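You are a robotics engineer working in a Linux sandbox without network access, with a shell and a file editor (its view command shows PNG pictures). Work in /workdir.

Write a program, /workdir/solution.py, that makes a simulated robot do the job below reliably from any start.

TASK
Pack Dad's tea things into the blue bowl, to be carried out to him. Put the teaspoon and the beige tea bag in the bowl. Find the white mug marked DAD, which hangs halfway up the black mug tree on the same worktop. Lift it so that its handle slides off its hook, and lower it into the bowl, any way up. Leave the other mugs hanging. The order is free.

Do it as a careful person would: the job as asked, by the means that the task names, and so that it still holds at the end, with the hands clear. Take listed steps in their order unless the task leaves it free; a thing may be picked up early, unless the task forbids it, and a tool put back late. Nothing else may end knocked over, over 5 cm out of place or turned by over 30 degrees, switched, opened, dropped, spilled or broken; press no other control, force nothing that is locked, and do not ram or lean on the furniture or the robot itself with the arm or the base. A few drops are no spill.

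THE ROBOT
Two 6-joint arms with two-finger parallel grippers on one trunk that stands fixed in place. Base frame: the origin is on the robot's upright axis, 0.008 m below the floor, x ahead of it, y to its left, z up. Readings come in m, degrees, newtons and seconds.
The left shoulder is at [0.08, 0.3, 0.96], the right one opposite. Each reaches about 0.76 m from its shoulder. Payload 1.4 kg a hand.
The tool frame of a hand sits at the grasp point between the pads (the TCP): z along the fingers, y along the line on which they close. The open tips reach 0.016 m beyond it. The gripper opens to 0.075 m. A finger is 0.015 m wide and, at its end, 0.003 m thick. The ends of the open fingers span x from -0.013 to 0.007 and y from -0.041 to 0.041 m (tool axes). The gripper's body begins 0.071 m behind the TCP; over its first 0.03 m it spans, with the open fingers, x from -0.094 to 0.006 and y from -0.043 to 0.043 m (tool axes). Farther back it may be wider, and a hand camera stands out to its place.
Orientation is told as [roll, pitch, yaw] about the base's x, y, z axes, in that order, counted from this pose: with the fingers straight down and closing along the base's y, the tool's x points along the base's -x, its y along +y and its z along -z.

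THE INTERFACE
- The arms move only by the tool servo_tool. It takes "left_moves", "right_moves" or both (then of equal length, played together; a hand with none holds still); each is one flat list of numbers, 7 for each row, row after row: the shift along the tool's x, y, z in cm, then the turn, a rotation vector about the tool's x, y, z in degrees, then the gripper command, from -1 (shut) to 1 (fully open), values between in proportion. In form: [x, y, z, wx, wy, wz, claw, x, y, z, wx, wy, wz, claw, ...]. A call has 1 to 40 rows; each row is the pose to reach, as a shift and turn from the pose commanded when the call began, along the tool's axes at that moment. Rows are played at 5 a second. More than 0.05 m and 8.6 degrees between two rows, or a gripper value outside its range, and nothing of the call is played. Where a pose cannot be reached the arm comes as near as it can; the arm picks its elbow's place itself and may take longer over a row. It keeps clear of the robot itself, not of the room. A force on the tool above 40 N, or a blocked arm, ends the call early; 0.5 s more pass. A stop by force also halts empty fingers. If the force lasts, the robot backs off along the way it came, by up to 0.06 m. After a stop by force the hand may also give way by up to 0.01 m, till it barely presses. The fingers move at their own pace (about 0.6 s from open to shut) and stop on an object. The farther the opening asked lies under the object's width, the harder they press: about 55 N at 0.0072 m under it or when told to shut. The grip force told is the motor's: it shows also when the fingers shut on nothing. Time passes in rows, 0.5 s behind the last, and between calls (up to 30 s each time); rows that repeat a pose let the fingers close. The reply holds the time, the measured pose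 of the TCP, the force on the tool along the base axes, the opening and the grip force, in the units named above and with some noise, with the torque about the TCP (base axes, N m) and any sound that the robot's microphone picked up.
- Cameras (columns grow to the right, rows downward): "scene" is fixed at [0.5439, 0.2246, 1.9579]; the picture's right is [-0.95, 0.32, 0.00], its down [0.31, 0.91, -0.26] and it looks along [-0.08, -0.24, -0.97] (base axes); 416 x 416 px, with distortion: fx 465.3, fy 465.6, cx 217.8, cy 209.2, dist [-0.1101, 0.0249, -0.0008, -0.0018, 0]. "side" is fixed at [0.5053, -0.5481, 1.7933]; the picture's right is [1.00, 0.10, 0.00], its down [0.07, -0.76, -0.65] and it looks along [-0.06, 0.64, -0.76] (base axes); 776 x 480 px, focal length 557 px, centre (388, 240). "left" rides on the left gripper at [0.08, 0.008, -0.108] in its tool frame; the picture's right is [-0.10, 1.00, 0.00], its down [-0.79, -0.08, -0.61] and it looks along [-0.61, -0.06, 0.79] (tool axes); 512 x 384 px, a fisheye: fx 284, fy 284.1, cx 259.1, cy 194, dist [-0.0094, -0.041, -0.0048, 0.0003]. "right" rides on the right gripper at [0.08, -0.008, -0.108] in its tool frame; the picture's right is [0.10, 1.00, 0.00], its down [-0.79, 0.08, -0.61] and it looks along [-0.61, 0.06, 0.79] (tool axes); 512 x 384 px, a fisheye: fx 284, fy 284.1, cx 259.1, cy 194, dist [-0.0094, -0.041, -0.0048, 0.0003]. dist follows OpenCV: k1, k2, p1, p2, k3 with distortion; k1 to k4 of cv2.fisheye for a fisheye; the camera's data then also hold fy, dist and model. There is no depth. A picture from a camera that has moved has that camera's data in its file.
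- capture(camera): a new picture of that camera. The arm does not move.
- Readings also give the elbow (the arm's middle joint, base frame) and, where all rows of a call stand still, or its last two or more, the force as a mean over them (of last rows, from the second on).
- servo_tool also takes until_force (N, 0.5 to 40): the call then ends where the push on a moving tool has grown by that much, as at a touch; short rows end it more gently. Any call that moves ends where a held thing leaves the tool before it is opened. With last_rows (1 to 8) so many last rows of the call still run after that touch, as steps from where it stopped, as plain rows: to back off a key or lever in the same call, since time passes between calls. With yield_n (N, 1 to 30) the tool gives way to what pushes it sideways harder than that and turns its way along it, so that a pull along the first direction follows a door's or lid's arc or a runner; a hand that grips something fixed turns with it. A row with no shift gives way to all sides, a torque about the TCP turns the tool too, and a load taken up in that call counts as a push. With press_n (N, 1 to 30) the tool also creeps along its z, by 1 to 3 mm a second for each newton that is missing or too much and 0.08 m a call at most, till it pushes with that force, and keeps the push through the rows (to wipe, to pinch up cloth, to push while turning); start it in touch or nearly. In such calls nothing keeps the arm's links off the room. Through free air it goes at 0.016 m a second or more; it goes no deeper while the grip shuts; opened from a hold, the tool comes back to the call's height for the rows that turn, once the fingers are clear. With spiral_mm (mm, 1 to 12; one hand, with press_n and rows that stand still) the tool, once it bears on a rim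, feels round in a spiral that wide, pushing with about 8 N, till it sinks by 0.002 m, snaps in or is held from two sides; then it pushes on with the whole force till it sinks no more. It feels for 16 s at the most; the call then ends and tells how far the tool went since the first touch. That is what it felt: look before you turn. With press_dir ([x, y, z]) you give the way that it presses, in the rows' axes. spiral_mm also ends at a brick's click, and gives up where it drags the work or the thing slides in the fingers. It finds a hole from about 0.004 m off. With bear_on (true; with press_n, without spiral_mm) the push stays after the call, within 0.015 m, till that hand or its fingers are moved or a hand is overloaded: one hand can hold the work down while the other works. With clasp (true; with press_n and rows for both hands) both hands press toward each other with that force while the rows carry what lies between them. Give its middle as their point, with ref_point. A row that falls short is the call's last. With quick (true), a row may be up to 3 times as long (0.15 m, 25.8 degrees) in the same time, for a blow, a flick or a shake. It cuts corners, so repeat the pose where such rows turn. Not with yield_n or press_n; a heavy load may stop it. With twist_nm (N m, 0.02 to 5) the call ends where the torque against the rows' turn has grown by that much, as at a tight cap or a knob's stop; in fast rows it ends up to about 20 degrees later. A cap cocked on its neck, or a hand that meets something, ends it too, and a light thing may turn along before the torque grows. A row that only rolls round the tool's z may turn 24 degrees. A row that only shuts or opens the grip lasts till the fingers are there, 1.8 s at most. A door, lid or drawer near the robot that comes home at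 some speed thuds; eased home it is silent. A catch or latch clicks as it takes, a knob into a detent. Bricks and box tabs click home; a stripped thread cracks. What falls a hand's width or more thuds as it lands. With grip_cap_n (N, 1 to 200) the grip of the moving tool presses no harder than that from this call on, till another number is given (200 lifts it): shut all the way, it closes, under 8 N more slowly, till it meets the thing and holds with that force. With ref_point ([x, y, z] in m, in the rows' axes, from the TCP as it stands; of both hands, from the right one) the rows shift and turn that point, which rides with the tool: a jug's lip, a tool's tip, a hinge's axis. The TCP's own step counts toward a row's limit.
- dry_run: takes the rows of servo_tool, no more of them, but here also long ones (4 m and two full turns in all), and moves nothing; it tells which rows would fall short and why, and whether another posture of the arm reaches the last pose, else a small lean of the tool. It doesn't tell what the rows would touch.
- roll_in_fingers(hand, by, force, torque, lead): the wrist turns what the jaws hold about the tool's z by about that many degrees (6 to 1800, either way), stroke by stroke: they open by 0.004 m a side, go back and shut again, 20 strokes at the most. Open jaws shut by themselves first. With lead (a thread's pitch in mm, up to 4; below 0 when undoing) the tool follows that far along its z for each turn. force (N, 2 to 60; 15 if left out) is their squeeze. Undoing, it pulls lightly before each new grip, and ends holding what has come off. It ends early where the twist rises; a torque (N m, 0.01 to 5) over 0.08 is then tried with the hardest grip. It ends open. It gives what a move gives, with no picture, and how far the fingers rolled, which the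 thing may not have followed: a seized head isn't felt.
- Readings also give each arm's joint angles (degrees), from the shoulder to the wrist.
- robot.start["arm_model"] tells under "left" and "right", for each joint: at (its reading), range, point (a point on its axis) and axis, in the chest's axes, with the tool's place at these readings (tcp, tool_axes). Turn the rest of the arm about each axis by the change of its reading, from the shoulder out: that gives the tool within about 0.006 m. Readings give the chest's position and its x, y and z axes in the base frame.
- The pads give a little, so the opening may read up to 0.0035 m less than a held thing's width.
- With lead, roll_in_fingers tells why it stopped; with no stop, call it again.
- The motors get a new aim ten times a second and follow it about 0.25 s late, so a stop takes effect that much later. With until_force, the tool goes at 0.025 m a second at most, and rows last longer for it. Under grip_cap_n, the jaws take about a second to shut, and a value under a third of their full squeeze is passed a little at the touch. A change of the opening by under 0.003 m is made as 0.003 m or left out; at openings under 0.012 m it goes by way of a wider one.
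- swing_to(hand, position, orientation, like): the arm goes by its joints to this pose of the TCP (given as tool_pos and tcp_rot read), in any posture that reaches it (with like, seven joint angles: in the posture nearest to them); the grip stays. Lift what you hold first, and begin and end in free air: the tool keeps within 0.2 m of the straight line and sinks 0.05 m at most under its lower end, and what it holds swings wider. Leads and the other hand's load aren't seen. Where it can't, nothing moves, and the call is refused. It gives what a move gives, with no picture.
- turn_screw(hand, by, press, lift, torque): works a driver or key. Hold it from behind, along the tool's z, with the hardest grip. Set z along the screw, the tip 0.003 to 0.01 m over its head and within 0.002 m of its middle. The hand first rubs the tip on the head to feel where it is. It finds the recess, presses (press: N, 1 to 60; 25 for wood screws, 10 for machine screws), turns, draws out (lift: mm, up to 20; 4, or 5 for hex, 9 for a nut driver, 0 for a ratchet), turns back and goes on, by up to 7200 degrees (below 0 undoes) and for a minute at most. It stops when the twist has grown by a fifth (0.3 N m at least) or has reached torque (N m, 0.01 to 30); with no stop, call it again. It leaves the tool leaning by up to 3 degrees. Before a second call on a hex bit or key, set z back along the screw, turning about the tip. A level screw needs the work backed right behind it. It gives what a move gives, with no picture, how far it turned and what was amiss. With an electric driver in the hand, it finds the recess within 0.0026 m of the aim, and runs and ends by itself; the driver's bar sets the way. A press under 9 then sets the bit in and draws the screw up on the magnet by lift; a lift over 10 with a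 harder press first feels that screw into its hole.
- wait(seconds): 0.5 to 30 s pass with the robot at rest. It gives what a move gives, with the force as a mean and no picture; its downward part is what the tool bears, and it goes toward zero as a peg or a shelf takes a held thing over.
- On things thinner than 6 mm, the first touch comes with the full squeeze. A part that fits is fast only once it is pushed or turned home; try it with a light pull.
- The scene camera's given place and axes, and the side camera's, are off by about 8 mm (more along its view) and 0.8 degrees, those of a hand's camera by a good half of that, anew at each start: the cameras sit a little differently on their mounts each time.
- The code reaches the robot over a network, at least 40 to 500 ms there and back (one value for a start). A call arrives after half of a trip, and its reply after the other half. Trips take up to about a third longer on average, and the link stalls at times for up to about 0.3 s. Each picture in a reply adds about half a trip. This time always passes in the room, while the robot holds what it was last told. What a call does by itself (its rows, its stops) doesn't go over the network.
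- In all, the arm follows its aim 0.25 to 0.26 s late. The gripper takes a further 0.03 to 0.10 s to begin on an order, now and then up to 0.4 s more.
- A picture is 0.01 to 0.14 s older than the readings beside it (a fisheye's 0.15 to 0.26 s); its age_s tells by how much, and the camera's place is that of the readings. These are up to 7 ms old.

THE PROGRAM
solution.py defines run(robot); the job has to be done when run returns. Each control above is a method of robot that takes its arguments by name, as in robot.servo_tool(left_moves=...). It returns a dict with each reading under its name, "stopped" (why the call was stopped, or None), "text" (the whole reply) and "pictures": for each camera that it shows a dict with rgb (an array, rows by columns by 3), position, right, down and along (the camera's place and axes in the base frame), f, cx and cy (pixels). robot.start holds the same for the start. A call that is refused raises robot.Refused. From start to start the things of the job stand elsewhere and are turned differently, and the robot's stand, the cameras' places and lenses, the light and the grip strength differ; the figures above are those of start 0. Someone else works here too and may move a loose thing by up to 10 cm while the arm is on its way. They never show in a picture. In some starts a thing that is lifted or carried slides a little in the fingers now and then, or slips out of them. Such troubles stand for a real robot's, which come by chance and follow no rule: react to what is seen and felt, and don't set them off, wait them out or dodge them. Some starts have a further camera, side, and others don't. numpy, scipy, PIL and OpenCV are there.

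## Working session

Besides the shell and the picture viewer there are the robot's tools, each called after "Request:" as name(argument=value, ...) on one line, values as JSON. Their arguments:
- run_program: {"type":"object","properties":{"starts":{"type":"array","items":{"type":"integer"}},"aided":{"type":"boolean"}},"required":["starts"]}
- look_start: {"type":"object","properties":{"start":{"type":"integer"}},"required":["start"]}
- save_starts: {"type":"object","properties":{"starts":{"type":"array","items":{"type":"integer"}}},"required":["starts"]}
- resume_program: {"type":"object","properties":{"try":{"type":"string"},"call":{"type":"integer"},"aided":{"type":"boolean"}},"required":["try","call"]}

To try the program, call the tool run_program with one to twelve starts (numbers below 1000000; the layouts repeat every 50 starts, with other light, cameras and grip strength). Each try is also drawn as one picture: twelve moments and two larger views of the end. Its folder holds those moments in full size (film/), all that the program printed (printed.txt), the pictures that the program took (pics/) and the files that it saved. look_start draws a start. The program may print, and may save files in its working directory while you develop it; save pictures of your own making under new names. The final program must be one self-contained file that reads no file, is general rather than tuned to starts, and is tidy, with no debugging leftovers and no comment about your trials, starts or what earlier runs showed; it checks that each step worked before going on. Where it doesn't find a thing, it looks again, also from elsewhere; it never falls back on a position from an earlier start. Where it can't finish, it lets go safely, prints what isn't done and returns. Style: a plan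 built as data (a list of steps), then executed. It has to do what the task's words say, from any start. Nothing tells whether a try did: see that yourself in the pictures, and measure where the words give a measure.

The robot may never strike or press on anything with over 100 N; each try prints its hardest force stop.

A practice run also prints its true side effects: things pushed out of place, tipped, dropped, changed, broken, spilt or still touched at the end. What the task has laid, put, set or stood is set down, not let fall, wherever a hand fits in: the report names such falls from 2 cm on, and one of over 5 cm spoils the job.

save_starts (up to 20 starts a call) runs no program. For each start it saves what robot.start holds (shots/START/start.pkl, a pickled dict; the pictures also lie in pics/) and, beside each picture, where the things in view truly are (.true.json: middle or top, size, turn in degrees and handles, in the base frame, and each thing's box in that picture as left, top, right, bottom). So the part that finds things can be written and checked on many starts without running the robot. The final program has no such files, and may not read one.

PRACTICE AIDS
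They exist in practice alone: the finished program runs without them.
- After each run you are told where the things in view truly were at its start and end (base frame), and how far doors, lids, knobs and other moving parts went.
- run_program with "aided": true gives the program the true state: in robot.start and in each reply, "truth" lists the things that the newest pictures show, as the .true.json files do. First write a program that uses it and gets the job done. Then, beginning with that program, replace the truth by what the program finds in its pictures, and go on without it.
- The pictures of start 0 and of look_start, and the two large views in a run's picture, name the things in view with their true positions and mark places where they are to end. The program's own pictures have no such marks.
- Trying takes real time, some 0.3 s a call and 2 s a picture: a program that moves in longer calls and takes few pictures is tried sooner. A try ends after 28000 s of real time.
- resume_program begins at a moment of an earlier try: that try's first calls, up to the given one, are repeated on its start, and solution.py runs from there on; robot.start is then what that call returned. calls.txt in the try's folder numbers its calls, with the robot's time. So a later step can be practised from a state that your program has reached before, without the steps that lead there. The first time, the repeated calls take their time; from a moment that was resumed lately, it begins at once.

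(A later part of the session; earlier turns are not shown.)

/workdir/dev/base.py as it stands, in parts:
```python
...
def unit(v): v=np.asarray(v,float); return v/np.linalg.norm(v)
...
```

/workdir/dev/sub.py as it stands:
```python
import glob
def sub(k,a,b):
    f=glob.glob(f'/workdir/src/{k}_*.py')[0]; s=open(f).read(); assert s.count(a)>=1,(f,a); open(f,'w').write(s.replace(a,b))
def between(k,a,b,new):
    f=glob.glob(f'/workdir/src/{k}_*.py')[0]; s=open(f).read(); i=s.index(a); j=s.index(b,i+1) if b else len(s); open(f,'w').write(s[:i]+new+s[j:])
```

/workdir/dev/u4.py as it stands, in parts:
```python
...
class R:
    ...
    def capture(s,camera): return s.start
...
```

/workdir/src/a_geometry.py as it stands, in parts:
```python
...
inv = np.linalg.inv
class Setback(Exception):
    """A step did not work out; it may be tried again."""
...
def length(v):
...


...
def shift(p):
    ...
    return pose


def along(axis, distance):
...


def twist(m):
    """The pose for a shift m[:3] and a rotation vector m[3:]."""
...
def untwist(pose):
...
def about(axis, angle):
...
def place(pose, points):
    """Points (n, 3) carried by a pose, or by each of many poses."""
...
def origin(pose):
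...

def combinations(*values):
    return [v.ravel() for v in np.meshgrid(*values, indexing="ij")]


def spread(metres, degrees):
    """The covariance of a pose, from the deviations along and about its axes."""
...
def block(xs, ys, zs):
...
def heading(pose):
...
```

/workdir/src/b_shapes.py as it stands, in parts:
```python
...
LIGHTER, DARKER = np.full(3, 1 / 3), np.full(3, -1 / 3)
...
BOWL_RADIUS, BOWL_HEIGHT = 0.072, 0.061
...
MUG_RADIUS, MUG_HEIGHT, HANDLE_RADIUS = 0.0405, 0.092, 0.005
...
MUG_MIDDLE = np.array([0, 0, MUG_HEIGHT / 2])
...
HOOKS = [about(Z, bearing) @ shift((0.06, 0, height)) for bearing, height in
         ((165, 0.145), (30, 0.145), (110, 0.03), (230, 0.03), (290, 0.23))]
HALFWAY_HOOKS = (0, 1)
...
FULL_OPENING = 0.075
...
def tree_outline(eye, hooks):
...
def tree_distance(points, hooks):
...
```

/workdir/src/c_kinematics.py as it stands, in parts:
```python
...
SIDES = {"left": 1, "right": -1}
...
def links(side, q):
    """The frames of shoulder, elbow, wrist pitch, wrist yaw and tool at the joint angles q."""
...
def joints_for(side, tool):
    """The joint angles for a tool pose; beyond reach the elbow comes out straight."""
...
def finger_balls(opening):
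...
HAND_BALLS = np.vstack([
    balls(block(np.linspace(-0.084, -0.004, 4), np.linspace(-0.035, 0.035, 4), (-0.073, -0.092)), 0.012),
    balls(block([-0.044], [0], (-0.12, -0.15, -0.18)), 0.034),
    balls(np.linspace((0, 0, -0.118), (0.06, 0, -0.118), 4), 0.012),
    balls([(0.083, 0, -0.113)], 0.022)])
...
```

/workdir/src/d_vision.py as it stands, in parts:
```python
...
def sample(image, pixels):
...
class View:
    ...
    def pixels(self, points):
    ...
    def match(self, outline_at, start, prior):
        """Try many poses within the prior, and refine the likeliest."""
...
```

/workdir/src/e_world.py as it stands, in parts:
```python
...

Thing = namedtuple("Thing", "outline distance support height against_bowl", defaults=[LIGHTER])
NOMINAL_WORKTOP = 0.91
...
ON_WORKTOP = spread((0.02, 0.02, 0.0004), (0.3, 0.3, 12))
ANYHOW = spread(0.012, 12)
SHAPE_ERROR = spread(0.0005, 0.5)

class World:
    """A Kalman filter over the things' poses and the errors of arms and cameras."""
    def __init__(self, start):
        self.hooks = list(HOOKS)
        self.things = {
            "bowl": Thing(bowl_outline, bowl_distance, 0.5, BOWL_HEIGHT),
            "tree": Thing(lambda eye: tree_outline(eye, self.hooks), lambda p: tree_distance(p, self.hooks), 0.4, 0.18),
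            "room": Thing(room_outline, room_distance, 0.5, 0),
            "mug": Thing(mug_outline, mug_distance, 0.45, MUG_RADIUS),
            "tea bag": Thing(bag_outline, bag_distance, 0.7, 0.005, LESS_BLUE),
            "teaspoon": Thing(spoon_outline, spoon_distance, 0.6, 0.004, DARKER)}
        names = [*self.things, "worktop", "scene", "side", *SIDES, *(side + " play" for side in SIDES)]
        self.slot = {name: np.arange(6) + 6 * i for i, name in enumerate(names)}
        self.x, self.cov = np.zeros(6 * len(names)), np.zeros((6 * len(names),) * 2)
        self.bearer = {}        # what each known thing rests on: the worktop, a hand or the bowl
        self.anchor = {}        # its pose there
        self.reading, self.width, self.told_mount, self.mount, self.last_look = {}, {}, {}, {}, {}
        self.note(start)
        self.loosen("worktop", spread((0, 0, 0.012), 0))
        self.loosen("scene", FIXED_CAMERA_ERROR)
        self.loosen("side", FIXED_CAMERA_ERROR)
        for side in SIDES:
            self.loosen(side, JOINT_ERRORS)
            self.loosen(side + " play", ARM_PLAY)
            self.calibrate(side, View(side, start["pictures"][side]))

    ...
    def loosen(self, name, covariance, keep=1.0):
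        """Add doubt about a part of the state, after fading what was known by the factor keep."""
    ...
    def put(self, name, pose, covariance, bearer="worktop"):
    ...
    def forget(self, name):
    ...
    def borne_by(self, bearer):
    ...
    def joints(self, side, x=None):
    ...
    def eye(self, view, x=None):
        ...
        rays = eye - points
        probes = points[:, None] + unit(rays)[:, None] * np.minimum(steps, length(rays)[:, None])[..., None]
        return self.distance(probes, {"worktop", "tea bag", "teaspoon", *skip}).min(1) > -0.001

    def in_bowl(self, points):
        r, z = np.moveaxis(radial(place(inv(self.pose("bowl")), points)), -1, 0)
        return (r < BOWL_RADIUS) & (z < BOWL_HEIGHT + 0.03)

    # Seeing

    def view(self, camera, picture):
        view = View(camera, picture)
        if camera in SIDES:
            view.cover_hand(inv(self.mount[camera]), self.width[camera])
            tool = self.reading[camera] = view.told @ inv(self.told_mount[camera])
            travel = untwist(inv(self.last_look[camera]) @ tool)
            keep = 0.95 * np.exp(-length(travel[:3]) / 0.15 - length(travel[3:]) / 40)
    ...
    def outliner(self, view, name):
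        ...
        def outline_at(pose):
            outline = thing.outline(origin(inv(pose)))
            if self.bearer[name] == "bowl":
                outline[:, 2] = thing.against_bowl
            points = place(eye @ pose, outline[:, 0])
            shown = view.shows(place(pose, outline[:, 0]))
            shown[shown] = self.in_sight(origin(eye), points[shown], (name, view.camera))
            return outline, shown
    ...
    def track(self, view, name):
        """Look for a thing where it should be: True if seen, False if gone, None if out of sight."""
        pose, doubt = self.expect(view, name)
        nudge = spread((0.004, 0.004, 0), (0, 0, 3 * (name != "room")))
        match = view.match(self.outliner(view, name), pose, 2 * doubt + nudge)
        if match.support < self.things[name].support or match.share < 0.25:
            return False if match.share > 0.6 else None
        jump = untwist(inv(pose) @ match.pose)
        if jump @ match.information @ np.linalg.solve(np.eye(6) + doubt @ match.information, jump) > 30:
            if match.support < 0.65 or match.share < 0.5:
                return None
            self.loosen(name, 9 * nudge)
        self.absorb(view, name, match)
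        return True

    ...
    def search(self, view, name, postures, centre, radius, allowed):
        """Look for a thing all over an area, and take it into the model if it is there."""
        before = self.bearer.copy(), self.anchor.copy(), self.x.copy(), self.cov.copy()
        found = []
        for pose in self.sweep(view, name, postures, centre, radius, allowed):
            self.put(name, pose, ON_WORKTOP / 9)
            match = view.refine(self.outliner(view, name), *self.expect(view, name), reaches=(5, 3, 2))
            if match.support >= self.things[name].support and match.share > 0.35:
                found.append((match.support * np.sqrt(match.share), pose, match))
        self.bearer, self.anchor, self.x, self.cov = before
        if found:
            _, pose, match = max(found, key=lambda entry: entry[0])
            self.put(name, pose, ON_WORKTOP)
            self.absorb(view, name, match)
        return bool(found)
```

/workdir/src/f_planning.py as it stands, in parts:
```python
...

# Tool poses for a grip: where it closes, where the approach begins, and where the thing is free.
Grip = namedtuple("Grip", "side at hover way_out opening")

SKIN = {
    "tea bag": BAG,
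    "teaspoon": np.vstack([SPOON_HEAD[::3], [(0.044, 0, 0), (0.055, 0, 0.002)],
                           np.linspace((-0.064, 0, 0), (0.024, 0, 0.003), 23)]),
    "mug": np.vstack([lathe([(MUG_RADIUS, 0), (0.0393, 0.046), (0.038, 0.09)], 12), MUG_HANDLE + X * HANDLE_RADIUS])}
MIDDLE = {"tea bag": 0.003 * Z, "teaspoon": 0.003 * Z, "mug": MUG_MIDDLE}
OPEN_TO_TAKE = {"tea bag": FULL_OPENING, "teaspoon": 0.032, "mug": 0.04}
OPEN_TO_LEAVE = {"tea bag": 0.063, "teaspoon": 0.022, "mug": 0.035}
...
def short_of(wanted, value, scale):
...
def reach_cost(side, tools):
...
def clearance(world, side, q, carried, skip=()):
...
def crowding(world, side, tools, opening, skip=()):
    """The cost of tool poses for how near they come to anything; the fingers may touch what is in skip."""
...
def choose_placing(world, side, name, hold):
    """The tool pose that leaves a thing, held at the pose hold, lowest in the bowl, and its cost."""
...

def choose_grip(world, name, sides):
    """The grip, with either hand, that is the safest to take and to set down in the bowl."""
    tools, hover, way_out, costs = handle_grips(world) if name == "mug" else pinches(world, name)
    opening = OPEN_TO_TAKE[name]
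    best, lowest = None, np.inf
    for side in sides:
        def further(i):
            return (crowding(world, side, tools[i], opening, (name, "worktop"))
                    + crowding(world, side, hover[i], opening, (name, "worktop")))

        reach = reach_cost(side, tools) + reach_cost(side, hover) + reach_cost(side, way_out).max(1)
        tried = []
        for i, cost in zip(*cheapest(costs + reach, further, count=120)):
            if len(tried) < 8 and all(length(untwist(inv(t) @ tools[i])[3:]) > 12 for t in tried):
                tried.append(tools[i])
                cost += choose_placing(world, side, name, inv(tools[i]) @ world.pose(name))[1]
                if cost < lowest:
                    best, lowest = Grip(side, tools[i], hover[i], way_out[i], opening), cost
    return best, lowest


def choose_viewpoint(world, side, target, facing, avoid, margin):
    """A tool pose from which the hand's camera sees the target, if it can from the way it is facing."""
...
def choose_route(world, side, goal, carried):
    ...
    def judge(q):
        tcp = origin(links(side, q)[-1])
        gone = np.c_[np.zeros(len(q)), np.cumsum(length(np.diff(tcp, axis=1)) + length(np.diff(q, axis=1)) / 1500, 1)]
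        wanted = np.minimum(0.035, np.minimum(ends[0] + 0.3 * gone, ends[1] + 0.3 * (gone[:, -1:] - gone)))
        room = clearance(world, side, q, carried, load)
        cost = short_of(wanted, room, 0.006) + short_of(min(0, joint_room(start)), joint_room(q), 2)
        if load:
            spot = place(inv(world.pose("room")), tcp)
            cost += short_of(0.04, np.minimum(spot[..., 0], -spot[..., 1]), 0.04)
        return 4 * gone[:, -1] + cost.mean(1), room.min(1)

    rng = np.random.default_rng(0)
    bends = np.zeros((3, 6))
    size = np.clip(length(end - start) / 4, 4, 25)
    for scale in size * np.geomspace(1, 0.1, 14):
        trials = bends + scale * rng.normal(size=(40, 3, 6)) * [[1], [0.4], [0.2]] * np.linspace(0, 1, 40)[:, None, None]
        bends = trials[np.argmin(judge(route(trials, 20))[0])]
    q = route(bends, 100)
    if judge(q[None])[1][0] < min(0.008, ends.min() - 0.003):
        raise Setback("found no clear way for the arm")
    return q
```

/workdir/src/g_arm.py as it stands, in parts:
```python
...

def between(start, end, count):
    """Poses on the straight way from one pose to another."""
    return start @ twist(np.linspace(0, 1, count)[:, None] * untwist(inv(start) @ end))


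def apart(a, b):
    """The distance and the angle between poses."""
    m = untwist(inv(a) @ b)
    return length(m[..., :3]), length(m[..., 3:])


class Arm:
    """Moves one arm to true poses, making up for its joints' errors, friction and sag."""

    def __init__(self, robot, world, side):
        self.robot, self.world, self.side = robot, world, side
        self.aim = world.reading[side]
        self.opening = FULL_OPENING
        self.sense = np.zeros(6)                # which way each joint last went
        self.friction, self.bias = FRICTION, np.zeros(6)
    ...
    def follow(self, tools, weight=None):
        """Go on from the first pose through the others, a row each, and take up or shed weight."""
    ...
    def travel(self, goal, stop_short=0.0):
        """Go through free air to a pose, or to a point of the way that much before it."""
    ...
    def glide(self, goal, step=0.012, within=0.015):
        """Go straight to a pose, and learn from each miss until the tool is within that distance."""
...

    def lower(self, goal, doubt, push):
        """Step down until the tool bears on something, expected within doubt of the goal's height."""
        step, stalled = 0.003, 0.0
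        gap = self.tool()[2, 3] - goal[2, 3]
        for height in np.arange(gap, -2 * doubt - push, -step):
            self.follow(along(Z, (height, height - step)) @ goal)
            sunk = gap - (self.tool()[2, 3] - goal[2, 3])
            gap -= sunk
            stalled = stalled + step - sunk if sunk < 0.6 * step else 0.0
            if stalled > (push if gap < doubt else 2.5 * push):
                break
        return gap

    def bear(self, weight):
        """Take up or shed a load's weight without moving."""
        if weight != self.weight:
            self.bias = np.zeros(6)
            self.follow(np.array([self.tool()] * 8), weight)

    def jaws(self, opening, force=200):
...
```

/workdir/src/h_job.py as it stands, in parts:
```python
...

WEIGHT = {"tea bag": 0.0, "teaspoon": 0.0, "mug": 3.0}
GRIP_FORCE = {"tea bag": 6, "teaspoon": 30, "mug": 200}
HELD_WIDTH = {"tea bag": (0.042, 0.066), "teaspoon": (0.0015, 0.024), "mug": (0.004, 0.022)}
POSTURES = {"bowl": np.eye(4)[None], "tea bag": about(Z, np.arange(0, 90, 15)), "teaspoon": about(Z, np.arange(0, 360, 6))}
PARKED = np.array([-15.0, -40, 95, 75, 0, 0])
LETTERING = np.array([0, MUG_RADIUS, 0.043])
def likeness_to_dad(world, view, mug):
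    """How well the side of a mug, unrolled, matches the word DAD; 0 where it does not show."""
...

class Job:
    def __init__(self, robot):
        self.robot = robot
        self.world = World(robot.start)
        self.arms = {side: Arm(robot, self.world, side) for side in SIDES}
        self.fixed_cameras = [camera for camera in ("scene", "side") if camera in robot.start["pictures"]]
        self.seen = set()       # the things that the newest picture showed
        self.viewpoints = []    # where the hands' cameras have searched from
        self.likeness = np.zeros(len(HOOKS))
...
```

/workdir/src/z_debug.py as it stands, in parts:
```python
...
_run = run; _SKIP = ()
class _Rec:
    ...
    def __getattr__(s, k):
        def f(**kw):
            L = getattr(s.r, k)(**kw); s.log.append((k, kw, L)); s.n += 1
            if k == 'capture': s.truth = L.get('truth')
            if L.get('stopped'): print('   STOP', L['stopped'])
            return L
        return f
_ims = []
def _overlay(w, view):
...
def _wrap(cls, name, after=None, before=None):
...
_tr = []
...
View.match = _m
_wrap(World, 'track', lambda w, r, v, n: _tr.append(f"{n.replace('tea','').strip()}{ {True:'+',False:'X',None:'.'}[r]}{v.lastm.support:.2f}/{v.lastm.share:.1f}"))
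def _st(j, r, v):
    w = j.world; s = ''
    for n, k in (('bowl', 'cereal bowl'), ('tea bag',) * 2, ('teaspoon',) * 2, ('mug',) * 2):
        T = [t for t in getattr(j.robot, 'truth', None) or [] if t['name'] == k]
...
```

```bash
cd /workdir/dev && cat > e2.py <<'E'
from sub import *
sub('e','''Thing = namedtuple("Thing", "outline distance support height against_bowl", defaults=[LIGHTER])''',
'''# support: how much of the outline must lie on edges to follow a thing; proof: what it takes to find it anew.
Thing = namedtuple("Thing", "outline distance support proof height")''')
between('e','            "bowl": Thing(','        names = ','''            "bowl": Thing(bowl_outline, bowl_distance, 0.5, 0.22, BOWL_HEIGHT),
            "tree": Thing(lambda eye: tree_outline(eye, self.hooks), lambda points: tree_distance(points, self.hooks),
                          0.4, 0.1, 0.18),
            "room": Thing(room_outline, room_distance, 0.5, 0.15, 0),
            "mug": Thing(mug_outline, mug_distance, 0.45, 0.35, MUG_RADIUS),
            "tea bag": Thing(bag_outline, bag_distance, 0.7, 0.5, 0.005),
            "teaspoon": Thing(spoon_outline, spoon_distance, 0.6, 0.58, 0.004)}
''')
between('e','    def in_bowl','    # Seeing','')
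sub('e','''            if self.bearer[name] == "bowl":
                outline[:, 2] = thing.against_bowl
''','')
sub('e','ANYHOW = spread(0.012, 12)\n','')
sub('e','None if out of sight."""','None if in doubt."""')
sub('e','return False if match.share > 0.6 else None','return False if match.share > 0.5 and match.support < 0.7 * self.things[name].support else None')
sub('e','''            if match.support >= self.things[name].support and match.share > 0.35:
                found.append((match.support * np.sqrt(match.share), pose, match))
''','''            proof = match.support**2 * match.share
            if match.support >= self.things[name].support and proof > self.things[name].proof:
                found.append((proof, pose, match))
''')
# planning
sub('f','def choose_grip(world, name, sides):','def choose_grip(world, name, failed):')
sub('f','''    best, lowest = None, np.inf
    for side in sides:
''','''    for hold in failed:
        costs = costs + short_of(20, apart(tools, world.pose(name) @ inv(hold))[1], 16)
    best, lowest = None, np.inf
    for side in SIDES:
''')
sub('f','all(length(untwist(inv(t) @ tools[i])[3:]) > 12 for t in tried)','all(apart(t, tools[i])[1] > 12 for t in tried)')
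sub('f','''best, lowest = Grip(side, tools[i], hover[i], way_out[i], opening), cost
    return best, lowest
''','''best, lowest = Grip(side, world.pose(name), tools[i], hover[i], way_out[i]), cost
    if best is None:
        raise Setback(f"found no safe grip on the {name}")
    return best


def choose_retreat(world, side, distance):
    """A tool pose up and back from the present one."""
    tool = world.tool(side)
    upward, part = combinations(np.linspace(0, 1, 5), (1, 0.7, 0.4))
    ways = distance * part[:, None] * unit(np.outer(upward, Z) - np.outer(1 - upward, tool[:3, 2]))
    tools = shift(np.multiply.outer((0.25, 0.5, 1), ways)) @ tool
    room = clearance(world, side, joints_for(side, tools), np.vstack([HAND_BALLS, finger_balls(world.width[side])]), SKIN)
    costs = short_of(0.012, room, 0.006).sum(0) + reach_cost(side, tools[-1]) + 4 * (upward - 0.5) ** 2 - 4 * part
    return tools[-1, costs.argmin()] if np.isfinite(costs.min()) else tool
''')
sub('f','''# Tool poses for a grip: where it closes, where the approach begins, and where the thing is free.
Grip = namedtuple("Grip", "side at hover way_out opening")''','''# The thing's pose, and the tool's: where it closes, where it comes from, and by which way it leaves.
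Grip = namedtuple("Grip", "side thing at hover way_out")''')
sub('f','''        if load:
            spot''','''        rise = [tcp[:, [k], 2] + 1.2 * length((tcp - tcp[:, [k]])[..., :2]) for k in (0, -1)]
        cost += short_of(np.minimum(np.minimum(*rise), world.height() + 0.11), tcp[..., 2], 0.025)
        if load:
            spot''')
sub('f','    rng = np.random.default_rng(0)\n    bends','    rng = np.random.default_rng()\n    bends')
between('g','def between','class Arm','')
sub('a','def combinations','''def between(start, end, count):
    """Poses on the straight way from one pose to another."""
    return start @ twist(np.linspace(0, 1, count)[:, None] * untwist(inv(start) @ end))


def apart(a, b):
    """The distance and the angle between poses."""
    m = untwist(inv(a) @ b)
    return length(m[..., :3]), length(m[..., 3:])


def combinations''')
between('g','    def lower','    def bear','''    def lower(self, goal, doubt, push=0.005):
        """Step down until the tool stays push behind, or is doubt under the goal; tell how far over it that is."""
        step = 0.003
        gap = self.tool()[2, 3] - goal[2, 3]
        for height in np.arange(gap - step, -doubt - push - step, -step):
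            self.follow(along(Z, (height + step, height)) @ goal)
            before, gap = gap, self.tool()[2, 3] - goal[2, 3]
            if before - gap < step / 2 and gap - height > (push if gap < doubt else 2 * push):
                break
        return gap

''')
between('h','class Job',None,'''def anywhere(poses):
    return np.ones(poses.shape[:-2])


class Job:
    def __init__(self, robot):
        self.robot = robot
        self.world = World(robot.start)
        self.arms = {side: Arm(robot, self.world, side) for side in SIDES}
        self.fixed_cameras = [camera for camera in ("scene", "side") if camera in robot.start["pictures"]]
        self.viewpoints = []                        # where the hands' cameras have searched from
        self.likeness = np.zeros(len(HOOKS))        # of each mug's lettering to DAD
        self.holds = {name: [] for name in SKIN}    # the grips tried so far
        self.contents = None                        # how the bowl's inside looked after the last packing
        self.grip = self.arm = None
        self.way_back = []                          # the poses by which the held thing came

    def state(self, name):
        bearer = self.world.bearer.get(name)
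        return HELD if bearer in SIDES else PACKED if bearer == "bowl" else LOOSE

    # Looking

    def on_worktop(self, poses):
        """Whether a thing could lie at each pose."""
        points = origin(poses) * (1, 1, 0) + (self.world.height() + 0.012) * Z
        spot = place(inv(self.world.pose("room")), points)
        return (spot[..., 0] > 0) & (spot[..., 1] < 0) & (self.world.distance(points, [*SIDES, "worktop", *SKIN]) > 0.002)

    def search(self, view, name):
        world = self.world
        if name == "bowl":
            return world.search(view, name, POSTURES[name], origin(world.pose(name)), 0.15, anywhere)
        middle = origin(world.pose("room") @ shift((0.12, -0.33, 0)))
        return world.search(view, name, POSTURES[name], middle, 0.36, self.on_worktop)

    def picture(self, camera):
        return self.world.view(camera, self.robot.capture(camera=camera)["pictures"][camera])

    def study(self, view, wanted):
        """Bring the model up to date; tell whether the wanted thing shows (True), is gone (False) or neither."""
        world = self.world
        results = {name: world.track(view, name) for name in world.things
                   if name in world.bearer and (name == "mug" or self.state(name) == LOOSE)}
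        if results["bowl"] is False or (wanted == "bowl" and not results["bowl"]):
            results["bowl"] = self.search(view, "bowl") or results["bowl"]
        if wanted in SKIN and self.state(wanted) == LOOSE and not results.get(wanted):
            results[wanted] = self.search(view, wanted) or results.get(wanted)
        if results["tree"] and len(world.hooks) == len(HOOKS):
            for i in HALFWAY_HOOKS:
                self.likeness[i] = max(self.likeness[i], likeness_to_dad(world, view, world.pose("tree") @ HOOKS[i]))
        return results.get(wanted)

    def look(self, camera, wanted=None):
        return self.study(self.picture(camera), wanted)

    def look_at(self, target, facing, wanted=None, sides=SIDES, margin=0.04):
        """Take a free hand's camera to a new place from which it sees the target, and look."""
        free = [side for side in sides if not self.world.borne_by(side)]
        options = {side: choose_viewpoint(self.world, side, target, unit(facing), self.viewpoints, margin) for side in free}
        side = min(options, key=lambda s: options[s][1])
        if options[side][0] is None:
            return None
        self.arms[side].opening = FULL_OPENING
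        self.viewpoints.append(origin(options[side][0] @ self.world.mount[side]))
        self.arms[side].travel(options[side][0])
        return self.look(side, wanted)

    def park(self, *sides):
        """Take hands back from the worktop, their cameras on the things."""
        for side in sides:
            tool = links(side, PARKED * (SIDES[side], 1, 1, 1, 1, 1))[-1]
            if apart(self.arms[side].tool(), tool)[0] > 0.03 and not self.world.borne_by(side):
                self.arms[side].travel(tool)

    def find_bowl(self):
        if not (any(self.look(camera, "bowl") for camera in [*self.fixed_cameras, *SIDES])
                or self.look_at(origin(self.world.pose("bowl")), Z, "bowl")):
            raise Setback("the bowl is not to be seen")

    def bowl_has_more(self):
        """Whether the bowl's inside, seen from above, has changed since it last did."""
        self.park(*SIDES)
        view = self.picture("scene")
        if not self.study(view, "bowl"):
            self.find_bowl()
        ticks = np.linspace(-0.06, 0.06, 49)
        mouth = block(ticks, ticks, [BOWL_HEIGHT]).reshape(49, 49, 3)
        inside = sample(view.image, view.pixels(place(inv(self.world.eye(view)), mouth + origin(self.world.pose("bowl")))))
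        inside = inside[length(mouth[..., :2]) < 0.06]
        inside /= np.percentile(inside, 85, axis=0)
        changed = self.contents is None or np.mean(np.abs(inside - self.contents).max(1) > 0.1) > 0.02
        if changed:
            self.contents = inside
        return changed

    # Actions

    def find_worktop(self, _):
        """Find the bowl, the worktop's corner and the mug tree from above."""
        world = self.world

        def around_bowl(poses):
            x, y = np.moveaxis(place(inv(poses), origin(world.pose("bowl"))[None])[..., 0, :2], -1, 0)
            return (x > 0.02) & (x < 0.3) & (y < -0.02) & (y > -0.5)

        for camera in self.fixed_cameras:
            view = self.picture(camera)
            if (world.search(view, "bowl", POSTURES["bowl"], 0.55 * X, 0.45, anywhere)
                    and world.search(view, "room", POSTURES["room"], origin(world.pose("bowl")), 0.45, around_bowl)):
                nook = world.pose("room") @ shift((0.31, -0.13, 0))
                if not world.search(view, "tree", [about(Z, heading(nook))], origin(nook), 0.12, anywhere):
                    world.put("tree", nook, spread((0.025, 0.035, 0.0004), (0.3, 0.3, 2)))
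                for name in ("tea bag", "teaspoon"):
                    self.search(view, name)
                return
        raise Setback("the bowl and the worktop are not to be seen")

    def survey(self, _):
        """Look at the worktop with both hands, which also shows the errors of their joints."""
        room = self.world.pose("room")
        for side in SIDES:
            self.park(side)
            self.look(side)
        seen = []
        for side in SIDES:
            seen.append(self.look_at(origin(room @ shift((0.16, -0.17, 0.08))), 0.5 * Z - room[:3, 0], "tree", [side], 0.07))
            self.park(side)
        if not any(seen):
            raise Setback("the mug tree is not to be seen")
        self.bowl_has_more()

    def read_mugs(self, name):
        """Read the mugs that hang halfway up the tree."""
        world = self.world
        if len(world.hooks) < len(HOOKS):
            return
        for hook in (*HALFWAY_HOOKS[:1] * 3, *HALFWAY_HOOKS[1:]):
            if self.likeness.max() < 0.6:
                mug = world.pose("tree") @ HOOKS[hook]
                self.look_at(place(mug, LETTERING)[0], mug[:3, 1])
        if self.likeness.max() < 0.5:
            raise Setback("no mug marked DAD is to be seen")
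        self.hook = world.hooks.pop(self.likeness.argmax())
        world.put(name, world.pose("tree") @ self.hook, spread(0.0015, (0.7, 0.7, 1.5)), "tree")

    def locate(self, name):
        """See the thing anew: first from above, then with the hands from ever other places."""
        world = self.world
        self.park(*SIDES)
        if any(self.look(camera, name) for camera in [*self.fixed_cameras, *SIDES]):
            return
        if self.holds[name] and self.bowl_has_more():
            world.put(name, world.pose("bowl") @ along(Z, 0.015), spread(0.01, 15), "bowl")
            return
        spots = [place(world.pose(name), MIDDLE[name])[0]] * 2 if name in world.bearer else []
        for spot in [*spots, *place(world.pose("room"), block([0.15], (-0.15, -0.45, -0.3, -0.05), [0]))]:
            if self.look_at(spot, Z, name):
                return
        raise Setback(f"the {name} is not to be seen")

    def aim_anew(self, name):
        """Look with the gripping hand, and carry the grip along with the thing."""
        if self.look(self.arm.side, name) is False:
            raise Setback(f"the {name} is no longer where it was")
        distance, angle = apart(self.grip.thing, self.world.pose(name))
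        change = self.world.pose(name) @ inv(self.grip.thing)
        self.grip = Grip(self.arm.side, *(change @ poses for poses in self.grip[1:]))
        cost = crowding(self.world, self.arm.side, self.grip.at[None], OPEN_TO_TAKE[name], (name, "worktop"))
        if distance > 0.015 or angle > 8 or not np.isfinite(cost):
            raise Setback(f"the {name} lies otherwise than the grip was planned for")

    def reach(self, name):
        """Choose a grip and bring the open fingers round the thing, looking on the way."""
        self.grip = choose_grip(self.world, name, self.holds[name])
        arm = self.arm = self.arms[self.grip.side]
        self.park(*SIDES.keys() - {arm.side})
        arm.opening = OPEN_TO_TAKE[name]
        arm.travel(self.grip.hover, stop_short=0.06)
        self.aim_anew(name)
        arm.travel(self.grip.hover)
        self.aim_anew(name)
        if name == "mug":
            arm.glide(self.grip.at @ along(Z, -0.03), step=0.008, within=0.003)
            self.aim_anew(name)
            arm.glide(self.grip.at, step=0.006, within=0.002)
        else:
            arm.glide(along(Z, 0.012) @ self.grip.at, step=0.008, within=0.003)
            self.aim_anew(name)
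            arm.lower(self.grip.at, doubt=0.004)

    def still_holds(self, name):
        low, high = HELD_WIDTH[name]
        return low < self.world.width[self.arm.side] < high

    def check_hold(self, name):
        if not self.still_holds(name):
            raise Setback(f"the {name} is not in the fingers")

    def take(self, name):
        """Shut the fingers and lift the thing free."""
        world, arm = self.world, self.arm
        self.holds[name].append(inv(self.grip.at) @ self.grip.thing)
        arm.jaws(0, GRIP_FORCE[name])
        self.check_hold(name)
        world.put(name, world.pose(name), spread(0.003, 3), arm.side)
        self.way_back = [self.grip.at]
        arm.weight_at = place(self.holds[name][-1], MIDDLE[name])[0]
        arm.bear(WEIGHT[name])
        for pose in self.grip.way_out:
            arm.glide(pose, within=0.005)
            self.check_hold(name)
            if self.look(arm.side, "tree") is False and name == "mug":
                raise Setback("the mug tree has moved")
            self.way_back.append(pose)

    def set_down(self, name):
        """Carry the thing to the bowl, lower it in and let go."""
        world, arm = self.world, self.arm
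        self.find_bowl()
        for _ in range(4):
            goal, _ = choose_placing(world, arm.side, name, inv(arm.tool()) @ world.pose(name))
            if goal is None:
                raise Setback(f"found no way to set the {name} down in the bowl")
            above = along(Z, 0.065) @ goal
            distance, angle = apart(arm.tool(), above)
            if distance < 0.012 and angle < 12:
                break
            arm.travel(above)
            self.check_hold(name)
            world.loosen(name, spread(0.002, 2))
            if not self.look(arm.side, "bowl"):
                self.find_bowl()
        bowl = origin(world.pose("bowl"))
        arm.glide(above, within=0.003)
        arm.glide(along(Z, 0.025) @ goal, step=0.008, within=0.003)
        if self.look(arm.side, "bowl") is False or length(origin(world.pose("bowl")) - bowl) > 0.012:
            raise Setback("the bowl has moved")
        if name != "mug":
            arm.glide(along(Z, 0.001) @ goal, step=0.005)
        elif arm.lower(goal, doubt=0.025) > 0.03:
            raise Setback("the mug does not go into the bowl")
        self.check_hold(name)
        self.let_go(name, "bowl")

    def let_go(self, name, bearer):
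        self.arm.bear(0.0)
        self.world.put(name, self.world.pose(name), spread(0.008, 10), bearer)
        self.arm.jaws(OPEN_TO_LEAVE[name], GRIP_FORCE[name])
        self.arm.glide(choose_retreat(self.world, self.arm.side, 0.07))

    def put_back(self, name):
        """Leave the held thing where it was taken."""
        arm = self.arm
        if len(self.way_back) > len(self.grip.way_out):
            arm.travel(self.way_back[-1])
        for pose in self.way_back[:0:-1]:
            arm.glide(pose, within=0.005)
        arm.glide(along(Z, 0.012) @ self.way_back[0], step=0.008)
        arm.lower(self.way_back[0], doubt=0.01)
        self.let_go(name, "worktop")

    def confirm(self, name):
        """See from above that the thing has arrived."""
        if not self.bowl_has_more():
            self.world.forget(name)
            raise Setback(f"the {name} does not show in the bowl")

    def withdraw(self, _):
        self.park(*SIDES)
        self.look("scene")

    def recover(self, name):
        """After a setback, find out what the hand holds and get it into free air."""
        world, arm = self.world, self.arm
        if arm is None:
            return
        if self.state(name) == HELD:
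            arm.jaws(0, GRIP_FORCE[name])
            if not self.still_holds(name):
                world.forget(name)
                arm.weight = 0.0
            elif len(self.way_back) <= len(self.grip.way_out):
                self.put_back(name)
            else:
                arm.glide(along(Z, 0.04) @ arm.tool())
                return
        arm.jaws(max(arm.opening, OPEN_TO_LEAVE[name]))
        if world.distance(origin(arm.tool())[None], SIDES)[0] < 0.06:
            arm.glide(choose_retreat(world, arm.side, 0.06))


# Each action of a step is done if the step's thing is in the state beside it.
Step = namedtuple("Step", "goal thing actions")
PACKING = [(LOOSE, Job.locate), (LOOSE, Job.reach), (LOOSE, Job.take), (HELD, Job.set_down), (PACKED, Job.confirm)]
PLAN = [
    Step("find the bowl and the mug tree", None, [(LOOSE, Job.find_worktop), (LOOSE, Job.survey)]),
    Step("put the tea bag in the bowl", "tea bag", PACKING),
    Step("put the teaspoon in the bowl", "teaspoon", PACKING),
    Step("lower the mug marked DAD into the bowl", "mug", [(LOOSE, Job.read_mugs), *PACKING]),
    Step("take the hands clear", None, [(LOOSE, Job.withdraw)]),
]
ATTEMPTS = 6


def succeeds(job, step, actions):
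    try:
        for state, action in actions:
            if job.state(step.thing) == state:
                action(job, step.thing)
    except Setback as setback:
        print(f"Trying to {step.goal}: {setback}")
        return False
    return True


def carry_out(job, step):
    job.arm, job.viewpoints = None, []
    for _ in range(ATTEMPTS):
        if succeeds(job, step, step.actions):
            return True
        succeeds(job, step, [(job.state(step.thing), Job.recover)])
    succeeds(job, step, [(HELD, Job.put_back)])
    return False


def run(robot):
    job = Job(robot)
    undone = [step for step in PLAN[1:] if not carry_out(job, step)] if carry_out(job, PLAN[0]) else PLAN
    for step in undone:
        print(f"Not done: {step.goal}")
''')
sub('h','WEIGHT = ','LOOSE, HELD, PACKED = "loose", "held", "packed"\nWEIGHT = ')
between('h','POSTURES = ','PARKED','''MUG_AT_REST = [np.eye(4), along(Z, MUG_HEIGHT) @ about(X, 180),
               *(along(Z, 0.0393) @ about(X, 88.4) @ about(Z, roll) @ shift(-MUG_MIDDLE) for roll in (-29, -151))]
POSTURES = {"bowl": np.eye(4)[None], "room": about(Z, np.arange(-60, 61, 3)),
            "tea bag": about(Z, np.arange(0, 90, 15)), "teaspoon": about(Z, np.arange(0, 360, 6)),
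            "mug": np.vstack([about(Z, np.arange(0, 360, 12)) @ pose for pose in MUG_AT_REST])}
''')
between('z','def _st(j',None,'''_out = []; _short = []
def _p(*a): _out.append(' '.join(str(x) for x in a))
_print = print
def print(*a): _p(*a); _short.append(f"c{_rob[0].n} " + ' '.join(str(x) for x in a)[-150:])
_rob = []
def _st(j, r, v, wanted):
    w = j.world; s = ''; e0 = 0
    for n, k in (('bowl', 'cereal bowl'), ('tea bag',) * 2, ('teaspoon',) * 2, ('mug',) * 2):
        T = [t for t in getattr(j.robot, 'truth', None) or [] if t['name'] == k]
        if T and n in w.anchor:
            p = place(w.pose(n), np.array({'bowl': (0, 0, .0305), 'mug': (.0185, 0, .046)}.get(n, (0, 0, .0035))))[0]
            e = min((p - t['centre'] for t in T), key=length); s += f" {n[-4:]}{(e*1000).round().astype(int).tolist()}".replace(', ', ',')
    _p(f"  pic{len(_ims)} c{j.robot.n} {v.camera}", *_tr, '|', s, f'dad {j.likeness[:2].round(2)}' if len(w.hooks) == 5 else ''); _tr.clear()
    im = _overlay(w, v); cv2.putText(im, f'{len(_ims)} c{j.robot.n}', (4, 378), 0, .6, (255, 255, 0), 2); _ims.append(im)
    _states[j.robot.n] = dict(eye=w.eye(v), poses={n: w.pose(n) for n in [*w.anchor, *SIDES]}, bearer=dict(w.bearer), width=dict(w.width), mount=dict(w.mount))
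_states = {}
_wrap(Job, 'study', _st)
def _snd(a, r, aims, *k):
    L = a.robot.log[-1][2]; h = a.side
    _p(f"     c{a.robot.n} {h[0]} n{len(aims)} at {origin(a.tool())-Z*a.world.height()} miss {((origin(aims[-1])-origin(a.tool()))*1000).round().astype(int)} {apart(aims[-1],a.tool())[1]:.1f} b {a.bias[1:4].round(1)} F {np.round(L[h+'_wrist_force']).astype(int)} w {L[h+'_width']} g {L[h+'_gripper_force']:.0f}")
_wrap(Arm, 'follow', _snd)
_wrap(Arm, 'jaws', lambda a, r, *k: _snd(a, r, [a.tool()]))
_wrap(Arm, 'lower', lambda a, r, *k, **kw: _info.append(f'gap{r*1000:.0f}'))
_info = []
def _bh(j):
    j._c = j.contents
def _bh2(j, r):
    if r and j._c is not None: _info.append(f"chg{np.mean(np.abs(j._c - j.contents).max(1) > 0.1):.2f}")
_wrap(Job, 'bowl_has_more', _bh2, _bh)
def _act(f):
    def g(j, n):
        if n in _SKIP: return
        _p('>', f.__name__, n); r = f(j, n)
        if f.__name__ == 'take': _info.append(f"{n[-3:]}:{j.arm.side[0]} t{np.degrees(np.arccos(-j.grip.at[2,2])):.0f} w{j.world.width[j.arm.side]*1000:.0f}")
        if f.__name__ == 'read_mugs': _info.append(f"dad{j.likeness[:2].round(2)}")
        return r
    return g
PLAN = [s._replace(actions=[(k, _act(f)) for k, f in s.actions]) for s in PLAN]
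def run(robot):
    rec = _Rec(robot); _rob[:] = [rec]
    try: _run(rec)
    except Exception: _p(traceback.format_exc()); _short.append(traceback.format_exc()[-700:])
    finally:
        pickle.dump((robot.start, rec.log), open('log.pkl', 'wb')); pickle.dump(_states, open('states.pkl', 'wb')); open('detail.txt', 'w').write('\\n'.join(_out) + '\\n')
        ims = _ims + [np.zeros((384, 512, 3), 'uint8')] * (-len(_ims) % 12)
        for k in range(0, len(ims), 12): cv2.imwrite(f'ov{k//12}.jpg', np.vstack([np.hstack(ims[i:i + 4]) for i in range(k, k + 12, 4)])[..., ::-1])
        _print('\\n'.join(_short + [' '.join(_info)]))
''')
sub('z','''            if L.get('stopped'): print('   STOP', L['stopped'])
''','''            if L.get('stopped'): _p('   STOP', L['stopped'])
            if 'sound' in L['text'] or 'heard' in L['text']: print([l for l in L['text'].split('\\n') if 'sound' in l or 'heard' in l])
''')
sub('z',"_tr.append(f\"","v.lastm.share > .2 and _tr.append(f\"")
E
python3 e2.py && cd .. && ./mk && cat > dev/ov.py <<'E'
import sys,cv2,numpy as np
# ov.py RUN pic numbers -> dev/z.jpg
ims=[];run=None
for a in sys.argv[1:]:
    if 'start' in a: run=a; continue
    n=int(a); s=cv2.imread(f'/workdir/runs/{run}/ov{n//12}.jpg'); r,c=divmod(n%12,4); ims.append(s[r*384:r*384+384,c*512:c*512+512])
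k=min(len(ims),3 if len(ims)!=4 else 2)
while len(ims)%k: ims.append(ims[0]*0)
cv2.imwrite('/workdir/dev/z.jpg',np.vstack([np.hstack(ims[i:i+k]) for i in range(0,len(ims),k)]))
E
```

```text
(no output)
```

Request:
run_program(starts=[0,1,2,3], aided=true)

```text
start 0: the program ran to its end; ended at 220 s after 112 calls; force stops 0; side effects: none; picture: runs/013_start0/film.png
truly, at the start (base frame, m): teaspoon middle [0.524, -0.188, 0.921], turned -176.0 degrees; cereal bowl middle [0.52, 0.035, 0.948], turned -3.0 degrees; tea bag middle [0.577, 0.169, 0.921], turned 64.0 degrees; mug middle [0.66, 0.201, 1.108], turned 165.0 degrees; microwave stop button middle [0.616, -0.439, 0.964], slid to -0.0 (shut 0.0, open 0.002); microwave start button middle [0.616, -0.483, 0.964], slid to -0.0 (shut 0.0, open 0.002); microwave door middle [0.634, -0.221, 1.061], turned to 0.0 degrees (shut 0.0, open 100.0); microwave time dial middle [0.607, -0.461, 1.066], turned to 0.0 degrees (shut 0.0, open 330.0); mug middle [0.711, 0.256, 0.993], turned 110.0 degrees; mug middle [0.686, 0.118, 0.993], turned -130.0 degrees
truly, at the end (base frame, m): teaspoon middle [0.558, 0.02, 0.965], turned -157.0 degrees; cereal bowl middle [0.52, 0.035, 0.948], turned -3.0 degrees; tea bag middle [0.52, 0.036, 0.928], turned 88.0 degrees; mug middle [0.518, 0.05, 1.003], turned 140.0 degrees; microwave door middle [0.634, -0.221, 1.061], turned to 0.0 degrees (shut 0.0, open 100.0); microwave time dial middle [0.607, -0.461, 1.066], turned to 0.0 degrees (shut 0.0, open 330.0); microwave stop button middle [0.616, -0.439, 0.964], slid to -0.0 (shut 0.0, open 0.002); mug middle [0.686, 0.118, 0.993], turned -130.0 degrees; microwave start button middle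 [0.616, -0.483, 0.964], slid to -0.0 (shut 0.0, open 0.002)
truly, parts that move: microwave stop button slides from 0 (shut) to 2 (open) mm: -0 at the start, -0 to -0 on the way, -0 at the end; microwave start button slides from 0 (shut) to 2 (open) mm: -0 at the start, -0 to -0 on the way, -0 at the end; microwave door turns from 0 (shut) to 100 (open) degrees: 0 at the start, 0 to 0 on the way, 0 at the end; microwave time dial turns from 0 (shut) to 330 (open) degrees: 0 at the start, 0 to 0 on the way, 0 at the end; microwave turntable turns from 0 (shut) to 90 (open) degrees: 0 at the start, 0 to 0 on the way, 0 at the end; pan cupboard door turns from 0 (shut) to 108 (open) degrees: 0 at the start, 0 to 0 on the way, 0 at the end
gap-2 bag:l t45 w45 chg0.42 gap-1 oon:r t20 w6 chg0.43 dad[0.68 0.  ] mug:l t91 w10 gap4 chg0.89

start 1: the program ran to its end; ended at 411 s after 198 calls; force stops 0; side effects: none; picture: runs/013_start1/film.png
truly, at the start (base frame, m): teaspoon middle [0.499, -0.119, 0.919], turned 111.0 degrees; cereal bowl middle [0.531, 0.07, 0.947], turned 76.0 degrees; tea bag middle [0.6, 0.222, 0.919], turned 119.0 degrees; mug middle [0.668, 0.215, 1.107], turned 169.0 degrees; microwave stop button middle [0.676, -0.413, 0.963], slid to -0.0 (shut 0.0, open 0.002); microwave start button middle [0.68, -0.456, 0.963], slid to -0.0 (shut 0.0, open 0.002); microwave door middle [0.675, -0.194, 1.06], turned to 0.0 degrees (shut 0.0, open 100.0); microwave time dial middle [0.669, -0.435, 1.064], turned to 0.0 degrees (shut 0.0, open 330.0); mug middle [0.713, 0.274, 0.992], turned 114.0 degrees; mug middle [0.7, 0.135, 0.992], turned -126.0 degrees
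truly, at the end (base frame, m): teaspoon middle [0.517, -0.109, 0.919], turned 119.0 degrees; cereal bowl middle [0.531, 0.07, 0.947], turned 75.0 degrees; tea bag middle [0.529, 0.07, 0.929], turned -167.0 degrees; mug middle [0.523, 0.066, 0.983], turned -164.0 degrees; microwave door middle [0.675, -0.194, 1.06], turned to 0.0 degrees (shut 0.0, open 100.0)
truly, parts that move: microwave stop button slides from 0 (shut) to 2 (open) mm: -0 at the start, -0 to -0 on the way, -0 at the end; microwave start button slides from 0 (shut) to 2 (open) mm: -0 at the start, -0 to -0 on the way, -0 at the end; microwave door turns from 0 (shut) to 100 (open) degrees: 0 at the start, 0 to 0 on the way, 0 at the end; microwave time dial turns from 0 (shut) to 330 (open) degrees: 0 at the start, 0 to 0 on the way, 0 at the end; microwave turntable turns from 0 (shut) to 90 (open) degrees: 0 at the start, 0 to 0 on the way, 0 at the end; pan cupboard door turns from 0 (shut) to 108 (open) degrees: 0 at the start, 0 to 0 on the way, 0 at the end
c30 Trying to put the tea bag in the bowl: found no clear way for the arm
c62 Trying to put the teaspoon in the bowl: the teaspoon is not in the fingers
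c81 Trying to put the teaspoon in the bowl: the teaspoon is not in the fingers
c99 Trying to put the teaspoon in the bowl: the teaspoon is not in the fingers
c118 Trying to put the teaspoon in the bowl: the teaspoon is not in the fingers
c133 Trying to put the teaspoon in the bowl: the teaspoon is not in the fingers
c152 Trying to put the teaspoon in the bowl: the teaspoon is not in the fingers
c198 Not done: put the teaspoon in the bowl
gap-1 bag:l t50 w46 chg0.46 gap-2 gap-2 gap-0 gap-1 gap4 gap-1 dad[0.7  0.51] mug:l t76 w10 gap13 chg0.92

start 2: the program ran to its end; ended at 369 s after 186 calls; force stops 0; side effects: none; picture: runs/013_start2/film.png
truly, at the start (base frame, m): teaspoon middle [0.54, -0.278, 0.912], turned 104.0 degrees; cereal bowl middle [0.547, -0.117, 0.939], turned 86.0 degrees; tea bag middle [0.562, 0.04, 0.912], turned -153.0 degrees; mug middle [0.68, 0.022, 1.1], turned 164.0 degrees; microwave door middle [0.65, -0.423, 1.052], turned to 0.0 degrees (shut 0.0, open 100.0); pan cupboard door middle [0.497, -0.222, 0.508], turned to 0.0 degrees (shut 0.0, open 108.0); mug middle [0.705, -0.061, 0.985], turned -131.0 degrees; microwave stop button middle [0.63, -0.64, 0.956], slid to -0.0 (shut 0.0, open 0.002); mug middle [0.731, 0.077, 0.985], turned 109.0 degrees
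truly, at the end (base frame, m): teaspoon middle [0.576, -0.136, 0.954], turned -174.0 degrees; cereal bowl middle [0.547, -0.117, 0.939], turned 86.0 degrees; tea bag middle [0.548, -0.116, 0.919], turned -134.0 degrees; mug middle [0.528, -0.118, 0.982], turned -95.0 degrees; microwave door middle [0.65, -0.423, 1.052], turned to 0.0 degrees (shut 0.0, open 100.0)
truly, parts that move: microwave door turns from 0 (shut) to 100 (open) degrees: 0 at the start, 0 to 0 on the way, 0 at the end; pan cupboard door turns from 0 (shut) to 108 (open) degrees: 0 at the start, 0 to 0 on the way, 0 at the end; microwave stop button slides from 0 (shut) to 2 (open) mm: -0 at the start, -0 to -0 on the way, -0 at the end; microwave turntable turns from 0 (shut) to 90 (open) degrees: 0 at the start, 0 to 0 on the way, 0 at the end; microwave time dial turns from 0 (shut) to 330 (open) degrees: 0 at the start, 0 to 0 on the way, 0 at the end; microwave start button slides from 0 (shut) to 2 (open) mm: -0 at the start, -0 to -0 on the way, -0 at the end
c65 Trying to put the teaspoon in the bowl: the teaspoon is not in the fingers
c85 Trying to put the teaspoon in the bowl: the teaspoon is not in the fingers
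c103 Trying to put the teaspoon in the bowl: the teaspoon is not in the fingers
gap0 bag:r t40 w44 chg0.87 gap-2 gap-0 gap-1 gap-2 oon:r t31 w6 chg0.48 dad[0.76 0.75] mug:r t100 w10 gap2 chg0.93

start 3: the program ran to its end; ended at 163 s after 81 calls; force stops 0; side effects: none; picture: runs/013_start3/film.png
truly, at the start (base frame, m): teaspoon middle [0.564, -0.183, 0.909], turned 44.0 degrees; cereal bowl middle [0.583, -0.009, 0.936], turned -112.0 degrees; tea bag middle [0.595, 0.21, 0.909], turned 160.0 degrees; mug middle [0.748, 0.122, 1.097], turned 159.0 degrees; microwave stop button middle [0.612, -0.459, 0.953], slid to -0.0 (shut 0.0, open 0.002); microwave start button middle [0.608, -0.503, 0.953], slid to -0.0 (shut 0.0, open 0.002); microwave time dial middle [0.601, -0.48, 1.054], turned to 0.0 degrees (shut 0.0, open 330.0); microwave door middle [0.651, -0.244, 1.049], turned to 0.0 degrees (shut 0.0, open 100.0); mug middle [0.804, 0.172, 0.982], turned 104.0 degrees
truly, at the end (base frame, m): teaspoon middle [0.575, 0.019, 0.95], turned -35.0 degrees; cereal bowl middle [0.583, -0.009, 0.936], turned -112.0 degrees; tea bag middle [0.583, -0.009, 0.916], turned 133.0 degrees; mug middle [0.748, 0.122, 1.097], turned 159.0 degrees; microwave door middle [0.651, -0.244, 1.049], turned to 0.0 degrees (shut 0.0, open 100.0); microwave time dial middle [0.601, -0.48, 1.054], turned to 0.0 degrees (shut 0.0, open 330.0); microwave stop button middle [0.612, -0.459, 0.953], slid to -0.0 (shut 0.0, open 0.002)
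truly, parts that move: microwave stop button slides from 0 (shut) to 2 (open) mm: -0 at the start, -0 to -0 on the way, -0 at the end; microwave start button slides from 0 (shut) to 2 (open) mm: -0 at the start, -0 to -0 on the way, -0 at the end; microwave time dial turns from 0 (shut) to 330 (open) degrees: 0 at the start, 0 to 0 on the way, 0 at the end; microwave door turns from 0 (shut) to 100 (open) degrees: 0 at the start, 0 to 0 on the way, 0 at the end; microwave turntable turns from 0 (shut) to 90 (open) degrees: 0 at the start, 0 to 0 on the way, 0 at the end; pan cupboard door turns from 0 (shut) to 108 (open) degrees: 0 at the start, 0 to 0 on the way, 0 at the end
c75 Trying to lower the mug marked DAD into the bowl: found no safe grip on the mug
c76 Trying to lower the mug marked DAD into the bowl: found no safe grip on the mug
c77 Trying to lower the mug marked DAD into the bowl: found no safe grip on the mug
c78 Trying to lower the mug marked DAD into the bowl: found no safe grip on the mug
c79 Trying to lower the mug marked DAD into the bowl: found no safe grip on the mug
c80 Trying to lower the mug marked DAD into the bowl: found no safe grip on the mug
c81 Not done: lower the mug marked DAD into the bowl
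gap-1 bag:l t25 w44 chg0.58 gap1 oon:r t30 w7 chg0.40 dad[0.59 0.79] dad[0.59 0.79] dad[0.59 0.79] dad[0.59 0.79] dad[0.59 0.79] dad[0.59 0.79]
```

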